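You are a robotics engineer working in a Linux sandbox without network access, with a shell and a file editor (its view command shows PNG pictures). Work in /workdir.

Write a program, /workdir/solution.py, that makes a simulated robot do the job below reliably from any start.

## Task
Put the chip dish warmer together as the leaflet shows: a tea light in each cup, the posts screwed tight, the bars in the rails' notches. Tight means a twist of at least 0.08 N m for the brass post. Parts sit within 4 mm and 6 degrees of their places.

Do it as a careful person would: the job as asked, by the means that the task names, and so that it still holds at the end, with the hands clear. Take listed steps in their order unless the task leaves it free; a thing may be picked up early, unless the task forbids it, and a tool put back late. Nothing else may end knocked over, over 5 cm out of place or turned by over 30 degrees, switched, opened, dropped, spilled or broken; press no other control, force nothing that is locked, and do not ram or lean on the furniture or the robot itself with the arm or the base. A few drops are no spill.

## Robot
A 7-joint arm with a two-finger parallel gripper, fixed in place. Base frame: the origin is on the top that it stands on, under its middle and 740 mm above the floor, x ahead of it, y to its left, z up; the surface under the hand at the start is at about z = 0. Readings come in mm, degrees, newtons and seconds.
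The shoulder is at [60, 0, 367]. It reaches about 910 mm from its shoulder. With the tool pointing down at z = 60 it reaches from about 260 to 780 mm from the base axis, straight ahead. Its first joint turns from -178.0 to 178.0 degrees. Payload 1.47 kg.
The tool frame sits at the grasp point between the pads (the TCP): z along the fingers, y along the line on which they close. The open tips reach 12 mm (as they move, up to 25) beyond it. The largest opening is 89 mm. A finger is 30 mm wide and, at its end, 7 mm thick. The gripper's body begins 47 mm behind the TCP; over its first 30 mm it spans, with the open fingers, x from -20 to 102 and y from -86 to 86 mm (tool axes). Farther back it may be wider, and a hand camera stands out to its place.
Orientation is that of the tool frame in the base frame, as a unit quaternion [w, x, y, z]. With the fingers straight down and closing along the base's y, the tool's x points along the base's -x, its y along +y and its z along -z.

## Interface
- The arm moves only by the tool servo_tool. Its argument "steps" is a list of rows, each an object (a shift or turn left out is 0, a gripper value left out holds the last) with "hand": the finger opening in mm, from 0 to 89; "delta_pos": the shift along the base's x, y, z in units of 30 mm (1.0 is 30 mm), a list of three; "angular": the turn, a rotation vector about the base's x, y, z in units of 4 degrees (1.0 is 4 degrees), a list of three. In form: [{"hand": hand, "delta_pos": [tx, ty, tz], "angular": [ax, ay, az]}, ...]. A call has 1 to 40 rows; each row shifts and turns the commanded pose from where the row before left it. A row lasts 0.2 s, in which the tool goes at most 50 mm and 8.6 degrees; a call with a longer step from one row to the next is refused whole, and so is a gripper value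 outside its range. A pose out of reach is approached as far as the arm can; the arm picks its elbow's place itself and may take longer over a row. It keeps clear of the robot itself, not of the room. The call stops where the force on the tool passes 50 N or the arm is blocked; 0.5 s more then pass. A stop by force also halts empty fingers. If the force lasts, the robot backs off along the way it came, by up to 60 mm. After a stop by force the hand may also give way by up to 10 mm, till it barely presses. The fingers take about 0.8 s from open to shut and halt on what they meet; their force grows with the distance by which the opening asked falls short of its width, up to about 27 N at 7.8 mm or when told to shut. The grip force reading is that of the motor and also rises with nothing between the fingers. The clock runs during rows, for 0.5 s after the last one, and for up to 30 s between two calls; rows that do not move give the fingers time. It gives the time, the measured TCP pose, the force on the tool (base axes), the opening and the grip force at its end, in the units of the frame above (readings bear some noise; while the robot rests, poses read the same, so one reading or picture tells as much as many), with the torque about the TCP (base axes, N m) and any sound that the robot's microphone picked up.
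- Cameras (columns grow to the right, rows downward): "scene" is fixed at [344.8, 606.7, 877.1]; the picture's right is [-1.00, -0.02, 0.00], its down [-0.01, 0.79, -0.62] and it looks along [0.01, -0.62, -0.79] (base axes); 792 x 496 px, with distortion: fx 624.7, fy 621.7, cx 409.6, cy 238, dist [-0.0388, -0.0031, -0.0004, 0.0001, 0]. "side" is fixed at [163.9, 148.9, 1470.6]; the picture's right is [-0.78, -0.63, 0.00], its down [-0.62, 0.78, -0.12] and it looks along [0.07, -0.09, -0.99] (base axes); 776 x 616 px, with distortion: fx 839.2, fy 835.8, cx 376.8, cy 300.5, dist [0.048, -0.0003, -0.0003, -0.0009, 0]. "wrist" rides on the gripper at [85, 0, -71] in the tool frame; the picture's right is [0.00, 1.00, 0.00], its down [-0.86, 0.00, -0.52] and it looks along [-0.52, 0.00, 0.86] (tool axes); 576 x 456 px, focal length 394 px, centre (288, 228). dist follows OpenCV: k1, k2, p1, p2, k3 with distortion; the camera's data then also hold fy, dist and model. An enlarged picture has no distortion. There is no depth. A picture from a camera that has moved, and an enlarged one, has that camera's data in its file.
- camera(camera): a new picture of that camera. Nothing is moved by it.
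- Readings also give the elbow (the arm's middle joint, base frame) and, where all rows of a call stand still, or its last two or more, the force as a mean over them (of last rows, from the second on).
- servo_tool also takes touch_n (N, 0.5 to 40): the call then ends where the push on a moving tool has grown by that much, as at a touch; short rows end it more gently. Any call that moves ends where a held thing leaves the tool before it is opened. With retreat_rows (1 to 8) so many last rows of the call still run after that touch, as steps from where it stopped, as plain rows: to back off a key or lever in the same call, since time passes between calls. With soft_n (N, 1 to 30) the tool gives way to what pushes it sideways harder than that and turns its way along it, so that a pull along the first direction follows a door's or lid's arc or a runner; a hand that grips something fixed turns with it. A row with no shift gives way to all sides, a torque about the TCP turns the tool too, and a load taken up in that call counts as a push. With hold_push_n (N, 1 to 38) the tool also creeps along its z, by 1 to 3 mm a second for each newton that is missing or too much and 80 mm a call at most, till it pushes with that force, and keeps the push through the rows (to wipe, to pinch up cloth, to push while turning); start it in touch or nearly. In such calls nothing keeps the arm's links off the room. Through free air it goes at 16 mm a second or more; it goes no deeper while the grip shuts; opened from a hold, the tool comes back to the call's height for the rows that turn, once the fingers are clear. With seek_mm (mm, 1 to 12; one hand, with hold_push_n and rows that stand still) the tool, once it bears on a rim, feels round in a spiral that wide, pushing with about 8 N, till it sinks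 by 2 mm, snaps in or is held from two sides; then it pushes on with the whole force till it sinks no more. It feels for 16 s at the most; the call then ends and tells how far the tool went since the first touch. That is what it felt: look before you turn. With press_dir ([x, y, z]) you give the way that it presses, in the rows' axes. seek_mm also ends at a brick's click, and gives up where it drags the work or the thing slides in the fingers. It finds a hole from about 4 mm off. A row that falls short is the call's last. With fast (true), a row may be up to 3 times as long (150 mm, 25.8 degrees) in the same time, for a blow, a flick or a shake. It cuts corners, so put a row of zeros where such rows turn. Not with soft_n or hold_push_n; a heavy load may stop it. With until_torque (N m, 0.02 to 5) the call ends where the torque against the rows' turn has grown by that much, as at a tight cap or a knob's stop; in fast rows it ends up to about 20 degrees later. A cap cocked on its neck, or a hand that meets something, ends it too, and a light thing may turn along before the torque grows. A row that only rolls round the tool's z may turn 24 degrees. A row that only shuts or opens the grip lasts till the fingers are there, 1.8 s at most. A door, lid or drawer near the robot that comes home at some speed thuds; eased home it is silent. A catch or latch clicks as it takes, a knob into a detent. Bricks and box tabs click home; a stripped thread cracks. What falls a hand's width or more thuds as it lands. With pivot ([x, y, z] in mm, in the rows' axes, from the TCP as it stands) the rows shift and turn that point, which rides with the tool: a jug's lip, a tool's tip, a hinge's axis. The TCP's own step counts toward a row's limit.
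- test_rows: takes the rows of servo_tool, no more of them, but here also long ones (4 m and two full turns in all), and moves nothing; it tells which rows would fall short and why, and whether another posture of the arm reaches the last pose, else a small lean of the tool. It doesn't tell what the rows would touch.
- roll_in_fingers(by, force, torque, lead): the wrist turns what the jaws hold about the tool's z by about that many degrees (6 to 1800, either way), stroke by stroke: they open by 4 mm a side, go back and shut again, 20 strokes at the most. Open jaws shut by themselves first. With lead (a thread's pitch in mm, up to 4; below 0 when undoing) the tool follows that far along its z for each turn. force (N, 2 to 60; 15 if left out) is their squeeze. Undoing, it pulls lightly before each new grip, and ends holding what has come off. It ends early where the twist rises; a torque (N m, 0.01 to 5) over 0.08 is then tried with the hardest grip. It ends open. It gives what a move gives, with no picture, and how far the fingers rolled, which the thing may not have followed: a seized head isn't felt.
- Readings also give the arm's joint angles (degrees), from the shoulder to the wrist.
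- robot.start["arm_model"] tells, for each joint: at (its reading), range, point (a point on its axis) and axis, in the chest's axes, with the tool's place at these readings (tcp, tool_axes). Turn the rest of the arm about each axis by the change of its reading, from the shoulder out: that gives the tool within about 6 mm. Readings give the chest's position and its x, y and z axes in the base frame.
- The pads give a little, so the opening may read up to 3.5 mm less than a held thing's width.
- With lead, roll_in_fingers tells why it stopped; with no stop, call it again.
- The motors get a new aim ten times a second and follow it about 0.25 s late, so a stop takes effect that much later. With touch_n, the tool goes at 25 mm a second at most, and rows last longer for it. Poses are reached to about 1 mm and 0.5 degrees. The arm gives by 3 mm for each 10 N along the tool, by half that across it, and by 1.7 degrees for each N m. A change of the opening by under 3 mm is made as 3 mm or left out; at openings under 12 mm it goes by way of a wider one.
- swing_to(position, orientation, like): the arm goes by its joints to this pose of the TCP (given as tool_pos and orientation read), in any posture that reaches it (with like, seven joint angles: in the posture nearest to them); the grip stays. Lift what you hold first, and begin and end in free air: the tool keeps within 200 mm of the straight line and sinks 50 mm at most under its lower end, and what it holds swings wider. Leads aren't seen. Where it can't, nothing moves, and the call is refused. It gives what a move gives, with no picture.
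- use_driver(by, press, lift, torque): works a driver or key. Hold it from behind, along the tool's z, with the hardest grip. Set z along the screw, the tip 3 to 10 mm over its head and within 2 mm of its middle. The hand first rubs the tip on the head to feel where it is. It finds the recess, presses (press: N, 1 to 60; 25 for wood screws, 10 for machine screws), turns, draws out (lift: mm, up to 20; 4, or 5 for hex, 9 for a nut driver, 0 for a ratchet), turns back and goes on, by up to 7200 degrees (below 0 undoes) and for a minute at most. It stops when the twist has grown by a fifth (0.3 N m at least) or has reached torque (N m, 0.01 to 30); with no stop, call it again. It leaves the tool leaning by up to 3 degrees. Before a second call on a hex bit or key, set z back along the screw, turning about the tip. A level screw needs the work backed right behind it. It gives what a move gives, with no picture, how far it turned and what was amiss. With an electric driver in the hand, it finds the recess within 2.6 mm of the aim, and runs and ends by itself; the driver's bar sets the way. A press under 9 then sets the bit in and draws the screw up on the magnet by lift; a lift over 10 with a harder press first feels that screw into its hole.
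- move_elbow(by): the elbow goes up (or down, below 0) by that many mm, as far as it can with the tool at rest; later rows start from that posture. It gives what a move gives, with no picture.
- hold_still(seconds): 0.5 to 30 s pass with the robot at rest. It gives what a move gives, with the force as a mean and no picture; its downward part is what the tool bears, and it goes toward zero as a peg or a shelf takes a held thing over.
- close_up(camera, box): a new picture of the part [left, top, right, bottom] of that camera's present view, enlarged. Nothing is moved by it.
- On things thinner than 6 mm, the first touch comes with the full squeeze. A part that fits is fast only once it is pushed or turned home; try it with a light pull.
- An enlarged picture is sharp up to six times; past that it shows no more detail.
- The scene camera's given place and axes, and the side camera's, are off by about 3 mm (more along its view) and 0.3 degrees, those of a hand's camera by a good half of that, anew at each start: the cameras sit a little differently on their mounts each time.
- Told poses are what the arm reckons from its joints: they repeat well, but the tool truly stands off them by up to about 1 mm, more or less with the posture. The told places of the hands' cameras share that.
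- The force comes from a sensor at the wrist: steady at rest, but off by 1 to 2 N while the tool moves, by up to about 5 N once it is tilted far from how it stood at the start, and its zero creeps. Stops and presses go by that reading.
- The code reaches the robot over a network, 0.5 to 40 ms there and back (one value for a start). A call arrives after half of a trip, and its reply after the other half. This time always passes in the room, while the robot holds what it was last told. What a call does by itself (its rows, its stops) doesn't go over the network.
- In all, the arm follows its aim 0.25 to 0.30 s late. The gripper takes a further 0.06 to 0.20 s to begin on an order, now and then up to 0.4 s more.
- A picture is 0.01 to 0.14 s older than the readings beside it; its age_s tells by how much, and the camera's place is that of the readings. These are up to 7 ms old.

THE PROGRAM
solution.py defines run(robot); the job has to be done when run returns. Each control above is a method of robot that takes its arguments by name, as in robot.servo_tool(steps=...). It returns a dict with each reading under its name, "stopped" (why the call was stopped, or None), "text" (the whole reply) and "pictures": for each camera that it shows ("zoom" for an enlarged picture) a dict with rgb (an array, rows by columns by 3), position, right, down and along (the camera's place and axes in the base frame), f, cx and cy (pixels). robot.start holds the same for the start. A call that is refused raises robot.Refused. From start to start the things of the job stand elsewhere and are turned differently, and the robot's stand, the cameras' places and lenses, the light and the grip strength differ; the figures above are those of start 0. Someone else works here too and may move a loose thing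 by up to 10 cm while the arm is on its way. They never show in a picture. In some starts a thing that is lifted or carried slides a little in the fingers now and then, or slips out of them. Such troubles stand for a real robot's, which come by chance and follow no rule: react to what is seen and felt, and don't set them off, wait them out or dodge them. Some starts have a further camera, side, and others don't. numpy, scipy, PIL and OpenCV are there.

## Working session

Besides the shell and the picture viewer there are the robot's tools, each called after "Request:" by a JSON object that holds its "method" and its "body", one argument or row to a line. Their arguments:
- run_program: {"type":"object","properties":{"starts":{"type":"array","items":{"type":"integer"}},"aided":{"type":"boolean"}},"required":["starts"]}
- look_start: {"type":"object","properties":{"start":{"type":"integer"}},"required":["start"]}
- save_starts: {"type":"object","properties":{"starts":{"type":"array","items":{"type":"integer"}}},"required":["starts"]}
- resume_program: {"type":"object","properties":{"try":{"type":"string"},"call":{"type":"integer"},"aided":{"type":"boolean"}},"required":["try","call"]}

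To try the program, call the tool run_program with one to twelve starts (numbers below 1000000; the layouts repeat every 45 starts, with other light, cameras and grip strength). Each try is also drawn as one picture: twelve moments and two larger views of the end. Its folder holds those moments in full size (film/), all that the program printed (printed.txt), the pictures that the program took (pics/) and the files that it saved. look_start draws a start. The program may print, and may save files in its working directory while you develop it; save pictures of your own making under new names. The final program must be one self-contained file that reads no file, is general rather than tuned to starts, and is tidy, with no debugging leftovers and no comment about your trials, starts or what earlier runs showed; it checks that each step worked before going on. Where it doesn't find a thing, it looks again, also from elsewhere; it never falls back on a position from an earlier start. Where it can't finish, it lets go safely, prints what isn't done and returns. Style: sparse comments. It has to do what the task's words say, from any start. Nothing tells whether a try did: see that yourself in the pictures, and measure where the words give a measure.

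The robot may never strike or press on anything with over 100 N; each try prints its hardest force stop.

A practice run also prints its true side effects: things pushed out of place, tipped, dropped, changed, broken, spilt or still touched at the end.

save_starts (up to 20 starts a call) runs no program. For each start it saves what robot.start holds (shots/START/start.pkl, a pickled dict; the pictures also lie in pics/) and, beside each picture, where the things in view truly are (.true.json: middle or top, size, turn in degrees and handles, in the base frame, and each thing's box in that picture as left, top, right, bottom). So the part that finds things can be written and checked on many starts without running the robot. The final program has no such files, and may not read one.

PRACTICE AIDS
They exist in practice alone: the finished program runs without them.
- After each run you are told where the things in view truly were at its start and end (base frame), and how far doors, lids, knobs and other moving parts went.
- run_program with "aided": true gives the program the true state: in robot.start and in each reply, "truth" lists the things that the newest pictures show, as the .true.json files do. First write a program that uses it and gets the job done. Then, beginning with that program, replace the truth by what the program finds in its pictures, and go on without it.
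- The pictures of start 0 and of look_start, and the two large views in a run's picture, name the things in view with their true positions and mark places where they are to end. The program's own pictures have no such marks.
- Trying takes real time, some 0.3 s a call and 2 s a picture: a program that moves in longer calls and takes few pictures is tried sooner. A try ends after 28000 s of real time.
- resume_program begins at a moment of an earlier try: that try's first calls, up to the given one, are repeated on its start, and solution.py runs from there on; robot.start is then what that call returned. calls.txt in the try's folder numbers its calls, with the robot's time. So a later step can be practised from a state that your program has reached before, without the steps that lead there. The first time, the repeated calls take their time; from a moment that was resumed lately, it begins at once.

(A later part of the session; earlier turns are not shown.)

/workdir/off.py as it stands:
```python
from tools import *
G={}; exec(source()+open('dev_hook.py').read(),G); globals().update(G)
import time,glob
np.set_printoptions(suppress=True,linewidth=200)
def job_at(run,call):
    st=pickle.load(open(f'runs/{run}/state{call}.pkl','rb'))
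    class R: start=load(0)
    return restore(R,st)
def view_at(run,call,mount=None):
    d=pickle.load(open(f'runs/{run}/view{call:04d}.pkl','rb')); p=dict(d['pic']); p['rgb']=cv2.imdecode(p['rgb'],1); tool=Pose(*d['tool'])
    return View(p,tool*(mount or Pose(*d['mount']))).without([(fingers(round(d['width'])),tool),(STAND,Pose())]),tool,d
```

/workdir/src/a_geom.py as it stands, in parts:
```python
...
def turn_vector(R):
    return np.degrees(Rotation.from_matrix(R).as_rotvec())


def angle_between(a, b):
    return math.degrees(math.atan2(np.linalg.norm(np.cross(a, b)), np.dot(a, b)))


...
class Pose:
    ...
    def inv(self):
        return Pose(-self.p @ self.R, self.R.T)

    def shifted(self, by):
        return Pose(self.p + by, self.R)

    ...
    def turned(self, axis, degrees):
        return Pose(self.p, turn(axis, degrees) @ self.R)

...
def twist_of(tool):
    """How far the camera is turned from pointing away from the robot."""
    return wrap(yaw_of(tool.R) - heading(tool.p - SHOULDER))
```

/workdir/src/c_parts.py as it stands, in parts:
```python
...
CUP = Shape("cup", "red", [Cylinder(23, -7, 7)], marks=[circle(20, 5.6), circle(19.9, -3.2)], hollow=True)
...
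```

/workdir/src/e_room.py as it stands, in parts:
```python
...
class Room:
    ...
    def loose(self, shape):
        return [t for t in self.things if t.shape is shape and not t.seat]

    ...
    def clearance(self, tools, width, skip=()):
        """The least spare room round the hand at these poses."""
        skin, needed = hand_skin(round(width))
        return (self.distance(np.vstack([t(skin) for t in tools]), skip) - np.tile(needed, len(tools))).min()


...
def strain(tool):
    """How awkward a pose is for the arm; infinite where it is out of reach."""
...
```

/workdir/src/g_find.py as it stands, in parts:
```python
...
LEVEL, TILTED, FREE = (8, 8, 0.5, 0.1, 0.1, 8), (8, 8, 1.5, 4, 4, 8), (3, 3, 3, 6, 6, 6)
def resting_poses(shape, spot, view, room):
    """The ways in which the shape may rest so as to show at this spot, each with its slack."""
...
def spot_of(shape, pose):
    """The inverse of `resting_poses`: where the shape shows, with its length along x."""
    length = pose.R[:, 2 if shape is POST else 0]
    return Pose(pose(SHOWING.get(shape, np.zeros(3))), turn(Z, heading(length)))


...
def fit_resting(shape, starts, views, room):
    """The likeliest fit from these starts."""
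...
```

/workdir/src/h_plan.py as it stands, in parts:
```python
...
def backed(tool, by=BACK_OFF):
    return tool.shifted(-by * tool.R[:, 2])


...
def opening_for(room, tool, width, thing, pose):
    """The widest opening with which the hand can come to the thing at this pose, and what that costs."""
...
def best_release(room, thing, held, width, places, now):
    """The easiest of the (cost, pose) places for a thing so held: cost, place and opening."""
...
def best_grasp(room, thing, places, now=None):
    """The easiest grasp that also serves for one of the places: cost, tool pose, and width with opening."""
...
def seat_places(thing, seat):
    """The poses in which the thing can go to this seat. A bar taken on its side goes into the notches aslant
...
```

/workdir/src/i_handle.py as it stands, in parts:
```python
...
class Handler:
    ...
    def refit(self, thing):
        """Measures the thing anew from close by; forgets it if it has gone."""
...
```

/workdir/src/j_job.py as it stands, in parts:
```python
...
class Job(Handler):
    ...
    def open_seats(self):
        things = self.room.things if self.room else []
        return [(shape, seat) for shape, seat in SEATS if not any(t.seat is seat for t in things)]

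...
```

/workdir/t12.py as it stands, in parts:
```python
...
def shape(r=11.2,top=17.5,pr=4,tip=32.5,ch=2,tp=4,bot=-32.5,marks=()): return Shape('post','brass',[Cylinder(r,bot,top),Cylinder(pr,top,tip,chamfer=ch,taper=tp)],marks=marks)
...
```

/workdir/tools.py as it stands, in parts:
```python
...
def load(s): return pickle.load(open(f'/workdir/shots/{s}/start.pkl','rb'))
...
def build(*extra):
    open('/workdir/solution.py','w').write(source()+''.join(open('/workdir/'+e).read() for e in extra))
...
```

```bash
cd /workdir
sed -n '286,300p' runs/031_start53/calls.txt | tr '\n' ';'; grep "#31[0-9]" runs/031_start53/printed.txt | cut -c1-100; cat > t22.py <<'E'
from off import *
job=job_at('031_start53',45); room=job.room
v,tool,d=view_at('031_start53',47)
t=min(room.loose(CUP),key=lambda t:np.linalg.norm(t.pose.p-(323,471,17)))
job.look=lambda: v; job.arm.tool=tool
G['Handler'].refit.__closure__[0].cell_contents if 0 else None
starts = resting_poses(CUP, spot_of(CUP, t.pose), v, room) + [(t.pose, TILTED)]
t.pose=fit_resting(CUP,starts,[v],room)[1]
seat=job.open_seats()[0][1]; places=seat_places(t,room.plate.pose*seat)
print(seat.p,[ (x.shape.name,x.seat.p) for x in room.things if x.seat])
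c,g,sz=best_grasp(room,t,places,tool); print(c,twist_of(g),sz)
held=g.inv()*t.pose
for c,p in places:
    T=p*held.inv(); print(round(twist_of(T)),round(strain(T),1),opening_for(room,T,46,t,p),round(room.clearance([T],46,[t]),1),round(room.clearance([T],55,[t]),1))
E
python3 t22.py
```

```text
286 543.3 s servo_tool;287 544.0 s servo_tool;288 546.0 s servo_tool;289 551.1 s servo_tool;290 553.4 s move_elbow;291 554.2 s servo_tool;292 554.2 s camera;293 555.8 s servo_tool;294 556.5 s servo_tool;295 557.3 s servo_tool;296 558.0 s servo_tool;297 560.2 s servo_tool;298 563.2 s servo_tool;299 569.5 s servo_tool;300 573.4 s servo_tool;  #311 screwed True -164:0.02 240:0.00 -222:0.01 240:-0.01 -245:0.01 240:0.03 -248:0.01 240:0.02 -24
  #313 seated post True 0.46 [0.1 1.1 0.4] [-0.9  0.2  0.2] e[ 1.7  0.4 -0.7] tilt 1/0
-- #313 t=614 insert
  #315 refit rail e[0.5 0.1 0. ] tilt 0/0 s0.46 f0.73
  #317 picked rail at [ 399. -122.   18.] lean -0 twist -74 w 22.1 Fz -2.0
  #319 load rail shift [-0.1 -0.  -0.1] [-0.  -0.3  0.1] e[0.4 0.  0.1] tilt 1/1 w 22.1 s0.39 f0.93
  #319 plate [-0.  0.  0.] -0.03 s0.68 f0.98
[0. 0. 7.] [('cup', array([-60.,   0.,   7.]))]
1.1131641769337113 -45.836190799670646 (46, 68)
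-18 0.1 (inf, None) 3.5 -0.8
-3 0.0 (inf, None) 2.1 -1.5
12 0.0 (np.int64(2), 68) 3.5 4.0
27 0.1 (np.int64(0), 68) 3.5 4.9
42 0.3 (np.int64(0), 68) 3.5 4.9
57 0.6 (np.int64(0), 68) 3.5 4.9
72 0.9 (np.int64(0), 68) 3.5 4.9
87 1.3 (np.int64(0), 68) 3.5 4.9
102 1.8 (np.int64(0), 68) 3.5 4.8
117 2.4 (inf, None) 2.3 -1.2
132 3.1 (inf, None) 3.3 -1.2
147 inf (np.int64(5), 55) 3.5 1.1
162 inf (inf, None) 3.5 -0.8
177 inf (inf, None) 2.1 -1.5
-168 inf (np.int64(2), 68) 3.5 4.0
-153 inf (np.int64(0), 68) 3.5 4.9
-138 3.4 (np.int64(0), 68) 3.5 4.9
-123 2.7 (np.int64(0), 68) 3.5 4.9
-108 2.1 (np.int64(0), 68) 3.5 4.9
-93 1.5 (np.int64(0), 68) 3.5 4.9
-78 1.1 (np.int64(0), 68) 3.5 4.8
-63 0.7 (inf, None) 2.3 -1.2
-48 0.4 (inf, None) 3.3 -1.2
-33 0.2 (np.int64(5), 55) 3.5 1.1
```

```bash
cd /workdir; cat >> t22.py <<'E'
print('hover measured',tool.p,'planned',backed(g).p, turn_vector(tool.R@g.R.T))
st=pickle.load(open('runs/031_start53/state45.pkl','rb')); print(st['aim'][0], view_at('031_start53',45)[1].p)
for dz in (0,-1,-2,-3):
  for tilt in (0,1,2):
    gg=g.shifted(dz*Z).turned(g.R[:,0],tilt); h=gg.inv()*t.pose; h.p[1]=held.p[1]
    print(dz,tilt,round(best_release(room,t,h,46,places,gg)[0],1),end=' | ')
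print(t.pose.p,angle_between(t.pose.R[:,2],Z))
E
python3 t22.py | tail -3; sed -n '44,60p' runs/031_start53/calls.txt | tr '\n' ';'; grep -A8 "no way to set the cup" runs/031_start53/printed.txt | cut -c1-150
```

```text
hover measured [318.  469.   78.9] planned [322.84768317 471.00903168  82.54408417] [0.44882504 0.98385965 0.98459569]
[293.08086943995966, 177.01832149952284, 96.69909971010665] [287.6 175.4  93.9]
0 0 0.6 | 0 1 0.6 | 0 2 0.6 | -1 0 0.6 | -1 1 0.6 | -1 2 0.6 | -2 0 0.6 | -2 1 0.6 | -2 2 0.6 | -3 0 0.6 | -3 1 inf | -3 2 inf | [322.8475842  471.00868394  16.95573958] 0.00031583907036552823
44 94.5 s servo_tool;45 94.5 s camera;46 97.4 s servo_tool;47 97.4 s camera;48 100.0 s servo_tool;49 100.8 s servo_tool;50 102.5 s servo_tool;51 103.5 s servo_tool;52 106.4 s servo_tool;53 107.3 s servo_tool;54 108.3 s servo_tool;55 110.6 s servo_tool;56 110.7 s camera;57 112.9 s servo_tool;58 112.9 s camera;59 116.3 s servo_tool;60 116.4 s camera;Trying again: no way to set the cup down.
  #58 plate [-0.1  0.7 -0.2] 0.21 s0.44 f0.98
  stock [('rai', 399, -122, 18), ('rai', 322, -50, 18), ('bar', 205, -133, 18), ('bar', 205, 35, 18), ('bar', 201, -200, 9), ('bar', 204, -77, 18), ('
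-- #58 t=113 recover
  #60 refit cup e[-0.7 -0.2 -0.1] tilt 0/0 s0.51 f0.95
  #63 picked cup at [323. 471.  17.] lean -0 twist -46 w 46.0 Fz -0.4
  #65 load cup shift [-1.   0.  -0.2] [ 0.  -0.1 -0. ] e[-0.6 -0.2 -0.7] tilt 1/1 w 46.0 s0.51 f0.97
  #65 plate [-0.5 -0.1 -0. ] -0.13 s0.48 f0.98
  #68 above 1.5 F [-0.1 -0.7  1.4] J [ -6.  26.  41. 151. -62.  19.  20.]
```

```bash
cd /workdir; sed -n '37,44p' runs/031_start53/calls.txt | tr '\n' ';'; cat > dev_g.py <<'E'
def run(robot):
    def show(r): print(r['text'].replace('\n',' | '),'\n')
    show(robot.start)
    show(robot.servo_tool(steps=[{}] * 3, hold_push_n=6, seek_mm=3, press_dir=[0, 0, -1]))
    show(robot.servo_tool(steps=[{}] * 3))
    show(robot.servo_tool(steps=[{'hand':60},{},{}]))
    show(robot.servo_tool(steps=[{'delta_pos':[0,0,.5]}]*3+[{}]*2))
E
python3 -c "
from tools import *; build('dev_g.py')"
```

```text
37 69.5 s camera;38 71.2 s servo_tool;39 71.9 s servo_tool;40 72.6 s servo_tool;41 73.4 s servo_tool;42 74.8 s servo_tool;43 91.9 s servo_tool;44 94.5 s servo_tool;
```

Request:
{"method": "resume_program", "body": {
  "try": "031_start53",
  "call": 42
}}

```text
start 53: the program ran to its end; ended at 97 s after 4 calls; force stops 0; side effects: none; picture: runs/034_start53/film.png
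truly, at the start (base frame, mm): candle cup middle [367.0, 587.0, 17.0], turned -36.0 degrees; tea light middle [207.0, 470.0, 20.0], turned -142.0 degrees; candle cup middle [388.0, 490.0, 17.0], turned 38.0 degrees; tea light middle [270.0, 490.0, 20.0], turned -90.0 degrees; candle cup middle [395.0, 408.0, 17.0], turned 162.0 degrees; tea light middle [231.0, 391.0, 20.0], turned -46.0 degrees; notched rail middle [399.0, -122.0, 18.0], turned 86.0 degrees; notched rail middle [323.0, -50.0, 18.0], turned -90.0 degrees; grid bar middle [205.0, 35.0, 18.0], turned -90.0 degrees; grid bar middle [202.0, -200.0, 9.0], turned 95.0 degrees; grid bar middle [205.0, -77.0, 18.0], turned -90.0 degrees; grid bar middle [205.0, -133.0, 18.0], turned -90.0 degrees; brass post middle [38.0, 550.0, 11.0], turned -157.0 degrees; brass post middle [78.0, 441.0, 11.0], turned 126.0 degrees; brass post middle [100.0, 479.0, 15.0], turned -141.0 degrees; brass post middle [141.0, 434.0, 21.0], turned 125.0 degrees
truly, at the end (base frame, mm): candle cup middle [367.0, 587.0, 17.0], turned -36.0 degrees; tea light middle [207.0, 470.0, 20.0], turned -142.0 degrees; candle cup middle [293.0, 177.0, 31.0], turned 22.0 degrees; tea light middle [270.0, 490.0, 20.0], turned -90.0 degrees; candle cup middle [323.0, 471.0, 17.0], turned 158.0 degrees; tea light middle [231.0, 391.0, 20.0], turned -46.0 degrees; notched rail middle [399.0, -122.0, 18.0], turned 86.0 degrees; notched rail middle [323.0, -50.0, 18.0], turned -90.0 degrees; grid bar middle [205.0, 35.0, 18.0], turned -90.0 degrees; grid bar middle [202.0, -200.0, 9.0], turned 95.0 degrees; grid bar middle [205.0, -77.0, 18.0], turned -90.0 degrees; grid bar middle [205.0, -133.0, 18.0], turned -90.0 degrees; brass post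 middle [38.0, 550.0, 11.0], turned -157.0 degrees; brass post middle [79.0, 439.0, 11.0], turned 126.0 degrees; brass post middle [100.0, 479.0, 15.0], turned -140.0 degrees; brass post middle [141.0, 434.0, 21.0], turned 125.0 degrees
0.1, -0.5] | wrist_torque: [-0.01, 0.0, 0.0] | gripper_width: 46.0 | grip_force: 24.7 | joint angles: [12.5, 16.4, 14.8, 159.7, -39.7, 6.4, 23.1] | elbow: [186.0, 42.0, 634.0] | joints allow a turn about the tool's z of: [230.0, -220.0] | chest position: [0.0, 0.1, 366.9] | chest axes: [[1.0, 0.0, 0.0], [0.0, 1.0, 0.0], [0.0, 0.0, 1.0]] | stopped in row 5: the force on the tool changed by as much as was asked; the commanded pose now lies on the row's line, as far along as the tool got 

time: 91.9 | tool_pos: [292.4, 177.0, 51.7] | orientation: [-0.004, 0.929, 0.37, 0.002] | wrist_force: [5.9, 2.3, 4.3] | mean force: [-0.44, 0.18, 5.11] | wrist_torque: [-0.05, -0.15, 0.03] | gripper_width: 46.0 | grip_force: 24.5 | joint angles: [15.0, 16.1, 11.8, 160.7, -41.4, 4.3, 24.2] | elbow: [183.0, 44.2, 633.9] | joints allow a turn about the tool's z of: [230.0, -220.0] | the tool went since the first touch: [-3.1, -2.0, 0.1] | chest position: [0.0, 0.1, 366.9] | chest axes: [[1.0, 0.0, 0.0001], [0.0, 1.0, 0.0], [-0.0001, 0.0, 1.0]] 

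time: 93.1 | tool_pos: [292.4, 177.0, 51.7] | orientation: [-0.004, 0.929, 0.37, 0.002] | wrist_force: [5.5, 2.9, 4.2] | mean force: [5.49, 2.83, 4.31] | wrist_torque: [-0.03, -0.15, 0.04] | gripper_width: 46.0 | grip_force: 24.7 | joint angles: [15.1, 16.1, 11.6, 160.8, -41.5, 4.2, 24.3] | elbow: [183.0, 44.2, 633.9] | joints allow a turn about the tool's z of: [230.0, -220.0] | chest position: [0.0, 0.1, 366.9] | chest axes: [[1.0, 0.0, 0.0], [0.0, 1.0, 0.0], [0.0, 0.0, 1.0]] 

time: 95.0 | tool_pos: [292.6, 176.8, 51.6] | orientation: [-0.004, 0.929, 0.37, 0.002] | wrist_force: [0.1, 0.0, -0.1] | mean force: [0.15, 0.11, -0.04] | wrist_torque: [0.0, 0.01, -0.01] | gripper_width: 60.0 | grip_force: 0.1 | joint angles: [15.2, 16.1, 11.5, 160.7, -41.5, 4.2, 24.3] | elbow: [183.0, 44.2, 633.9] | joints allow a turn about the tool's z of: [230.0, -220.0] | chest position: [0.0, 0.1, 366.9] | chest axes: [[1.0, 0.0, 0.0], [0.0, 1.0, 0.0], [0.0, 0.0, 1.0]] 

time: 96.5 | tool_pos: [287.1, 174.8, 93.5] | orientation: [-0.002, 0.929, 0.369, -0.003] | wrist_force: [-0.1, -0.3, 0.0] | mean force: [-0.17, -0.27, 0.13] | wrist_torque: [0.05, -0.03, -0.01] | gripper_width: 60.0 | grip_force: 0.1 | joint angles: [-7.5, 2.5, 43.1, 165.6, -6.1, 12.9, -1.9] | elbow: [115.3, 29.2, 657.9] | joints allow a turn about the tool's z of: [180.0, -220.0] | chest position: [0.0, 0.1, 366.9] | chest axes: [[1.0, 0.0, 0.0], [0.0, 1.0, 0.0], [0.0, 0.0, 1.0]]
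```

```bash
cd /workdir && ls && wc -l src/*.py && cat tools.py
```

```text
base_exp.py
dev_a.py
dev_b.py
dev_c.py
dev_d.py
dev_e.py
dev_f.py
dev_g.py
dev_hook.py
dev_survey.py
mock.py
off.py
pics
plates.pkl
res.py
runs
shots
solution.py
src
start0
t1.py
t10.py
t11.py
t12.py
t13.py
t14.py
t15.py
t16.py
t17.py
t2.py
t20.py
t21.py
t22.py
t3.py
t4.py
t5.py
t6.py
t7.py
t8.py
t8b.py
t9.py
tools.py
v
  109 src/a_geom.py
   64 src/b_shapes.py
   66 src/c_parts.py
  242 src/d_vision.py
   95 src/e_room.py
  112 src/f_arm.py
  104 src/g_find.py
  197 src/h_plan.py
  209 src/i_handle.py
  287 src/j_job.py
 1485 total
import pickle, json, numpy as np, cv2
def load(s): return pickle.load(open(f'/workdir/shots/{s}/start.pkl','rb'))
def sheet(ims, cols, path, size=None):
    if size: ims=[cv2.resize(i,size,interpolation=cv2.INTER_AREA) for i in ims]
    h=max(i.shape[0] for i in ims); w=max(i.shape[1] for i in ims)
    rows=(len(ims)+cols-1)//cols
    out=np.zeros((rows*h,cols*w,3),np.uint8)
    for k,i in enumerate(ims):
        out[k//cols*h:k//cols*h+i.shape[0],k%cols*w:k%cols*w+i.shape[1]]=i
    cv2.imwrite(path,out[:,:,::-1])
def truth(s):
    T={}
    for c in ('scene','side','wrist'):
        for t in json.load(open(f'/workdir/shots/{s}/pics/000_{c}.true.json'))['things']:
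            T[(t['name'],tuple(t['centre']))]=t
    return list(T.values())
def proj(p,P):
    d=np.asarray(P,float)-p['position']; z=d@p['along']; x=d@p['right']/z; y=d@p['down']/z
    if 'dist' in p:
        k1,k2,p1,p2,k3=p['dist']; r=x*x+y*y; g=1+r*(k1+r*(k2+r*k3))
        x,y=x*g+2*p1*x*y+p2*(r+2*x*x), y*g+p1*(r+2*y*y)+2*p2*x*y
    return np.stack([p['f']*x+p['cx'],p.get('fy',p['f'])*y+p['cy']],-1)
def ortho(p,x0,x1,y0,y1,z,res):
    X,Y=np.meshgrid(np.arange(x0,x1,res),np.arange(y1,y0,-res))
    uv=proj(p,np.stack([X,Y,X*0+z],-1)).astype(np.float32)
    return cv2.remap(p['rgb'],uv[...,0],uv[...,1],cv2.INTER_LINEAR)
def loadpic(f):
    p={k:(np.array(v) if isinstance(v,list) else v) for k,v in json.load(open(f[:-4]+'.json')).items()}
    p['rgb']=cv2.imread(f)[:,:,::-1].copy(); return p
def ortho2(p,o,yaw,u0,u1,v0,v1,z,res,grid=10):
    U,V=np.meshgrid(np.arange(u0,u1,res),np.arange(v1,v0,-res)); c,s=np.cos(np.radians(yaw)),np.sin(np.radians(yaw))
    uv=proj(p,np.stack([o[0]+c*U-s*V,o[1]+s*U+c*V,U*0+z],-1)).astype(np.float32)
    im=cv2.remap(p['rgb'],uv[...,0],uv[...,1],cv2.INTER_LINEAR)
    if grid:
        for u in range(int(np.ceil(u0/grid))*grid,int(u1),grid):
            x=int(round((u-u0)/res)); cv2.line(im,(x,0),(x,8),(0,255,255),1)
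            if u%(grid*2)==0: cv2.putText(im,str(u),(x-8,20),0,.35,(0,255,255),1)
        for v in range(int(np.ceil(v0/grid))*grid,int(v1),grid):
            y=int(round((v1-v)/res)); cv2.line(im,(0,y),(8,y),(0,255,255),1)
            if v%(grid*2)==0: cv2.putText(im,str(v),(10,y+4),0,.35,(0,255,255),1)
    return im
def ray(p,u,v):
    d=p['along']+p['right']*(u-p['cx'])/p['f']+p['down']*(v-p['cy'])/p.get('fy',p['f']); return d/np.linalg.norm(d)
def tri(obs):
    A=np.zeros((3,3));b=np.zeros(3)
    for p,u,v in obs:
        d=ray(p,u,v); M=np.eye(3)-np.outer(d,d); A+=M; b+=M@p['position']
    return np.linalg.solve(A,b)
def onz(p,u,v,z):
    d=ray(p,u,v); return p['position']+d*(z-p['position'][2])/d[2]
def source(*names):
    import glob
    return ''.join(open(f).read() for f in sorted(glob.glob('/workdir/src/*.py')) if not names or f.split('/')[-1][0] in names)
def draw(G,im,view,shape,pose,col=(0,255,255),k=2,step=1.5):
    sp,n,o=G['outline'](shape,pose,view,step)
    for u,v in view.project(sp): cv2.circle(im,(int(((u+.5)*k-.5)*8),int(((v+.5)*k-.5)*8)),4,col,-1,cv2.LINE_AA,3)
def big(p,k=2,g=.7): return cv2.resize((255*(p['rgb']/255.)**g).astype(np.uint8),None,fx=k,fy=k,interpolation=cv2.INTER_CUBIC)
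def build(*extra):
    open('/workdir/solution.py','w').write(source()+''.join(open('/workdir/'+e).read() for e in extra))
def sub(f,*pairs):
    f='/workdir/src/'+[x for x in __import__('os').listdir('/workdir/src') if x[0]==f][0] if len(f)==1 else f
    s=open(f).read()
    for a,b in zip(pairs[::2],pairs[1::2]):
        assert s.count(a)==1,(f,a,s.count(a))
        s=s.replace(a,b)
    open(f,'w').write(s)
def resume(run,call,*extra):
    st=pickle.load(open(f'/workdir/runs/{run}/state{call}.pkl','rb'))
    open('/workdir/solution.py','w').write(source()+f'\nSTATE={st!r}\nCALL0={call}\n'+''.join(open('/workdir/'+e).read() for e in ('dev_hook.py',)+extra))
def shots(run,pick=None,cols=4,size=(480,380)):
    import glob
    fs=sorted(glob.glob(f'/workdir/runs/{run}/o[0-9]*.jpg'))
    if pick: fs=[f for f in fs if pick(int(f.split('/')[-1][1:5]))]
    sheet([cv2.imread(f)[:,:,::-1] for f in fs],cols,'/workdir/v/a.png',size); return len(fs)
```

```bash
cd /workdir && cat src/f_arm.py src/i_handle.py
```

```text
# ---------------------------------------------------------------- the arm

LOW_ELBOW = 515.0


class Arm:
    """Keeps the measured pose (`tool`) and the commanded one (`aim`), from which rows count."""

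    def __init__(self, robot):
        self.robot, self.limits = robot, robot.start["arm_model"]["range"]
        self.note(robot.start)
        self.aim = self.tool
        self.mount = self.tool.inv() * camera_of(robot.start["pictures"]["wrist"])

    def note(self, reply):
        w, x, y, z = reply["orientation"]
        self.tool = Pose(reply["tool_pos"], Rotation.from_quat([x, y, z, w]).as_matrix())
        self.width, self.joints = reply["gripper_width"], np.array(reply["joint angles"])
        self.force, self.torque = np.array(reply["wrist_force"]), np.array(reply["wrist_torque"])
        self.reply = reply

    def wound(self):
        """The twist, unwrapped by the last joint where the camera faces the robot."""
        twist, joint = twist_of(self.tool), self.joints[6]
        return twist if abs(twist) < 150 else wrap(twist + joint) - joint

    def cramped(self):
        """Whether the shoulder or the wrist is so near a limit that small moves may fall short."""
        low, high = np.transpose(self.limits)
        return np.delete(np.minimum(self.joints - low, high - self.joints), [3, 6]).min() < 10

    def lined_up(self):
        """With the upper arm and the forearm upright, four joints line up with the tool, and it wanders."""
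        return np.abs(self.joints[[1, 5]]).max() < 38

    def rows(self, poses):
        return [{"delta_pos": list((b.p - a.p) / 30), "angular": list(turn_vector(b.R @ a.R.T) / 4)}
                for a, b in zip([self.aim] + poses, poses)]

    def follow(self, path, step=49.0, degrees=8.4, hand=None, wait=0, rest=0, **options):
        """Runs through the poses, with still rows before and after; returns why it stopped short, or None."""
        poses = [self.aim] * wait + (in_steps(self.aim, path, step, degrees) or [self.aim])
        poses += poses[-1:] * rest
        for k in range(0, len(poses), 40):
            part = poses[k:k + 40]
            rows = self.rows(part)
            if hand is not None:
                rows[0]["hand"] = float(hand)
            self.note(self.robot.servo_tool(steps=rows, **options))
            stopped = self.reply["stopped"] or next((key for key in self.reply if "out of reach" in key), None)
            if stopped and "row's line" in stopped:
                way = unit(part[-1].p - self.aim.p)
                self.aim = Pose(part[-1].p + way * (way @ (self.tool.p - part[-1].p)), part[-1].R)
            else:
                self.aim = self.tool if stopped else part[-1]
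            if stopped:
                return stopped
        return None

    def move(self, path, **options):
        stopped = self.follow(path, **options)
        if stopped:
            raise Setback(stopped)

    def roll(self, by, at, per_row, **options):
        """Goes to a point close by and rolls there about the tool's axis."""
        start, angles = Pose(at, self.aim.R), np.linspace(0, by, math.ceil(abs(by) / per_row) + 1)
        return self.follow([start * flat(0, 0, 0, angle) for angle in angles], degrees=per_row, **options)

    def align(self, goal, tolerance=0.4):
        """Corrects the aim till the tool is measured to be right over the goal."""
        for _ in range(3):
            error = (goal.p - self.tool.p) * [1, 1, 0]
            if not self.tool.near(Pose(self.tool.p + error, goal.R), tolerance, tolerance):
                self.move([Pose(self.aim.p + error, goal.R @ self.tool.R.T @ self.aim.R)])

    def call(self, control, **arguments):
        """A control that moves the tool by itself."""
        self.note(getattr(self.robot, control)(**arguments))
        self.aim = self.tool
        return self.reply["stopped"]

    def drop_elbow(self):
        """Swings the elbow out to the side, where the last joint alone rolls the tool."""
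        excess, aim = self.reply["elbow"][2] - LOW_ELBOW, self.aim
        if excess > 15:
            with contextlib.suppress(self.robot.Refused):
                self.call("move_elbow", by=-excess)
            self.move([aim])

    def swing(self, goal, like):
        x, y, z, w = Rotation.from_matrix(goal.R).as_quat()
        with contextlib.suppress(self.robot.Refused):
            self.call("swing_to", position=list(goal.p), orientation=[w, x, y, z], like=like)

    def picture(self):
        return self.robot.camera(camera="wrist")["pictures"]["wrist"], self.tool, self.width

    def view(self, picture, tool, width):
        return View(picture, tool * self.mount).without([(fingers(round(width)), tool), (STAND, Pose())])

    def calibrate(self, pictures):
        """Corrects the camera's place from pictures of the open fingers."""
        views = [View(picture, self.mount) for picture, _, _ in pictures]
        unused = Shape("", None, mirrored(15, 50, 70, -40, -3) + [Box(5, 15, -60, 60, -40, -22)])
        views = [view.without([(unused, Pose())], 0) for view in views]
        starts = [Pose(p) for p in itertools.product((-1.5, 1.5), repeat=3)]
        score, seen = best_fit(OPEN_TIPS, starts, views, (3, 3, 3, 0.01, 0.01, 0.01), reach=2.5)
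        if score > 0.2:
            self.mount = self.mount.shifted(-seen.p)


# ---------------------------------------------------------------- handling things

SURVEY = [(255, 135), (275, -70), (0, -10), (-280, -60), (-280, 90)]
OUTSKIRTS = [(400, 0), (330, 270), (120, 260), (100, -130), (-120, -130), (-450, 0), (-420, 180)]
OVERHEAD = 45.0

Load = collections.namedtuple("Load", "thing held width")


class Handler:
    """Looks for things, picks them up and sets them down."""

    def __init__(self, robot):
        self.robot, self.arm, self.room, self.load = robot, Arm(robot), None, None

    def route(self, goal, width):
        """The lowest path to the goal on which the hand and its load stay clear."""
        arm, room = self.arm, self.room
        skip = [self.load.thing] if self.load else []
        lowest_part = self.load.held(self.load.thing.shape.skin) if self.load else fingers(round(width)).corners

        def spare(tools):
            return min(room.clearance(tools, width, skip),
                       room.distance(np.vstack([t(lowest_part) for t in tools]), skip).min())

        wanted = min(11, spare([arm.aim]) - 2, spare([goal]) - 2)
        nearest = min(215, across(wrist_of(arm.aim)) - 3, across(wrist_of(goal)) - 3)
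        lowest = min(arm.aim.p[2], goal.p[2])
        if across(goal.p - arm.aim.p) > 30:
            lowest += max(0, OVERHEAD - min(t.at_height(lowest)(lowest_part)[:, 2].min() for t in (arm.aim, goal)))
        best = (min(wanted, 2) - 1, None)
        for rise, bulge in sorted(itertools.product((0, 25, 50, 80, 120, 170, 240), (0, 30, 70, 130)), key=sum):
            for path in arcs(arm.aim, goal, arm.wound(), lowest + rise, bulge):
                tools = in_steps(arm.aim, path, 25) or [goal]
                if best[0] < wanted and min(across(wrist_of(t)) for t in tools) >= nearest:
                    best = max(best, (spare(tools) - (rise + bulge) / 100, path), key=first)
        return best[1]

    def unwind(self, goal):
        """Rises and swings into a posture with the elbow up, high over the goal."""
        arm, way = self.arm, heading(goal.p - SHOULDER)
        high = arm.aim.at_height(max(arm.aim.p[2], 300))
        arm.follow(self.route(high, arm.width) or [high], rest=1)
        over = Pose(SHOULDER + turn(Z, way) @ (340, 0, -40), facing(way))
        if arm.tool.p[2] > 200:
            arm.swing(over, like=[way, -30, 0, 150, 0, 60, 0])

    def travel(self, goal, hand=None):
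        arm = self.arm
        for attempt in range(2):
            path = self.route(goal, max(hand or 0, arm.width))
            stopped = arm.follow(path, hand=hand, rest=2) if path else "the way is blocked"
            if not stopped and (attempt or not arm.cramped()):
                return arm.drop_elbow() if arm.lined_up() else None
            if stopped and (attempt or not ("blocked" in stopped or "out of reach" in stopped)):
                raise Setback(stopped)
            self.unwind(goal)

    def look(self):
        return self.arm.view(*self.arm.picture())

    def picture_of(self, point, distance=340.0, twist=0.0):
        """A picture of the point from as straight above as the arm can take it."""
        options = []
        for lean, side in itertools.product(range(25, -31, -5), (0, -30, 30, -60, 60, -90, 90)):
            R = facing(heading(point - SHOULDER) + twist + side, lean)
            tool = Pose(point - R @ self.arm.mount((0, 0, distance)), R)
            options.append((strain(tool) + abs(lean - 20) / 20 + abs(side) / 60, tool))
        for cost, tool in sorted(options, key=first):
            if cost < math.inf and self.room.clearance([tool], 89) > 15:
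                self.travel(tool, hand=89)
                return self.arm.picture()
        raise Setback("no place to look from")

    def fit_plate(self, view, afresh=False):
        """The plate's pose: near the known one, or wherever the view shows it."""
        room, starts = self.room, [self.room.plate.pose]
        if afresh:
            starts += find_plate(view, room.plate.pose)
            starts = [fit(PLATE, start, [view], (8, 8, 0.3, 0.05, 0.05, 3))[1] for start in starts]
        view = view.without(room.placed([room.plate]))
        score, pose = best_fit(PLATE_FACE, starts, [view], (2, 2, 0.2, 0.03, 0.03, 0.7), reach=1.6)
        if score < (0.23 if afresh else 0.15) or filled(PLATE_FACE, pose, [view])[0] < 0.75:
            raise Setback("the plate is not where it was")
        return pose

    def take_stock(self, views):
        """Adds the missing parts that the views show."""
        room = self.room
        for shape, count in COUNTS.items():
            missing = count - sum(t.shape is shape for t in room.things)
            if missing:
                known = room.placed([] if shape is BAR else [room.plate])
                room.things += detect(shape, [view.without(known) for view in views], room, missing)

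    def search(self, near, shape=None):
        """Looks round, beginning at this point, till no part is missing or one of this shape is at hand."""
        room = self.room
        spots = [sorted((room.board((u, v, 0)) for u, v in group), key=lambda p: np.linalg.norm(p - near))
                 for group in (SURVEY, OUTSKIRTS)]
        for point in [near] + spots[0] + spots[1]:
            if len(room.things) == sum(COUNTS.values()) or room.loose(shape):
                return
            with contextlib.suppress(Setback):
                self.take_stock([self.arm.view(*self.picture_of(point))])

    def refit(self, thing):
        """Measures the thing anew from close by; forgets it if it has gone."""
        room, shape, view = self.room, thing.shape, self.look()
        starts = resting_poses(shape, spot_of(shape, thing.pose), view, room) + [(thing.pose, TILTED)]
        score, pose = fit_resting(shape, starts, [view], room)
        if not plausible(shape, score, pose, [view]):
            room.things.remove(thing)
            raise Setback(f"the {shape.name} is not where it was")
        thing.pose = pose

    def straddle(self, thing, places):
        """Brings the fingers round the thing so that it can go to one of the places; False if that can't be."""
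        arm, now = self.arm, None
        for _ in range(4):
            _, tool, sizes = best_grasp(self.room, thing, places, now)
            if tool is None:
                return False
            if now and backed(tool).near(now, 10, 9):
                break
            self.travel(backed(tool), hand=sizes[1])
            if thing.shape is POST and upright(thing.pose):
                arm.drop_elbow()
            self.refit(thing)
            now = arm.aim
        else:
            raise Setback(f"the {thing.shape.name} can't be made out")
        width, opening = sizes
        thing.failed.append(tool.R)
        arm.move([backed(tool, 34), tool], step=5, hand=opening, touch_n=6)
        arm.align(tool, 0.4 if thing.shape is POST and upright(thing.pose) else 1.3)
        held = arm.tool.inv() * thing.pose
        held.p[1] = (tool.inv() * thing.pose).p[1]
        self.load = Load(thing, held, width)
        return True

    def pick(self, thing, places):
        if not self.straddle(thing, places):
            return False
        arm, low, unloaded = self.arm, self.arm.aim, self.arm.force[2]
        arm.move([low.shifted(20 * Z)], step=10, hand=0, wait=2)
        if not self.holding():
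            raise Setback(f"the grip missed the {thing.shape.name}")
        if unloaded - arm.force[2] > 9:
            arm.follow([low], step=4)
            self.let_go(self.load.width + 12)
            raise Setback(f"the {thing.shape.name} is stuck")
        thing.failed.pop()
        return True

    def holding(self):
        return abs(self.arm.width - self.load.width) < 3.6

    def carry(self, places, height):
        """Takes the load to so high over the best of the places; returns that place and the opening for it."""
        thing, held, width = self.load
        _, place, opening = best_release(self.room, thing, held, width, places, self.arm.aim)
        if place is None:
            raise Setback(f"no way to set the {thing.shape.name} down")
        self.travel((place * held.inv()).shifted(height * Z))
        return place, min(opening, width + 15)

    def refit_load(self, view):
        """Measures how the load sits between the fingers."""
        (thing, held, width), tool = self.load, self.arm.tool
        if not self.holding():
            raise Setback(f"the {thing.shape.name} has slipped out")
        fits = []
        for share, slack in ((1.0, (2, 0.7, 0.7, 0.3, 0.7, 0.3)), (0.88, (6, 0.7, 5, 1.5, 8, 1.5))):
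            score, pose = fit(thing.shape, tool * held, [view], slack, tool.R, reach=slack[0])
            fits.append((share * score, pose))
        score, pose = max(fits, key=first)
        if score > 0.15:
            self.load = Load(thing, tool.inv() * pose, width)
        thing.pose = tool * self.load.held

    def lower(self, place, height, tolerance=0.4):
        """Lowers the load onto its place, feeling its way for the last `height`; returns how far it stays above."""
        arm, tool = self.arm, place * self.load.held.inv()
        arm.move([tool.shifted((height + 3) * Z)], step=5, touch_n=8)
        arm.align(tool, tolerance)
        stopped = arm.follow([arm.aim.shifted(-(height + 5.5) * Z)], step=1.8, touch_n=4)
        if not self.holding():
            raise Setback(stopped or "the load has slipped out")
        return arm.tool.p[2] - tool.p[2]

    def let_go(self, opening):
        arm, load = self.arm, self.load
        load.thing.pose, self.load = arm.tool * load.held, None
        arm.follow([backed(arm.aim)], step=15, hand=opening, wait=2, rest=1)

    def set_down(self, places):
        place, opening = self.carry(places, 25)
        self.refit_load(self.look())
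        self.lower(place, 3, tolerance=2)
        self.let_go(opening)

    def relocate(self, thing, places):
        if self.pick(thing, places):
            self.set_down(places)
            return True
        return False
```

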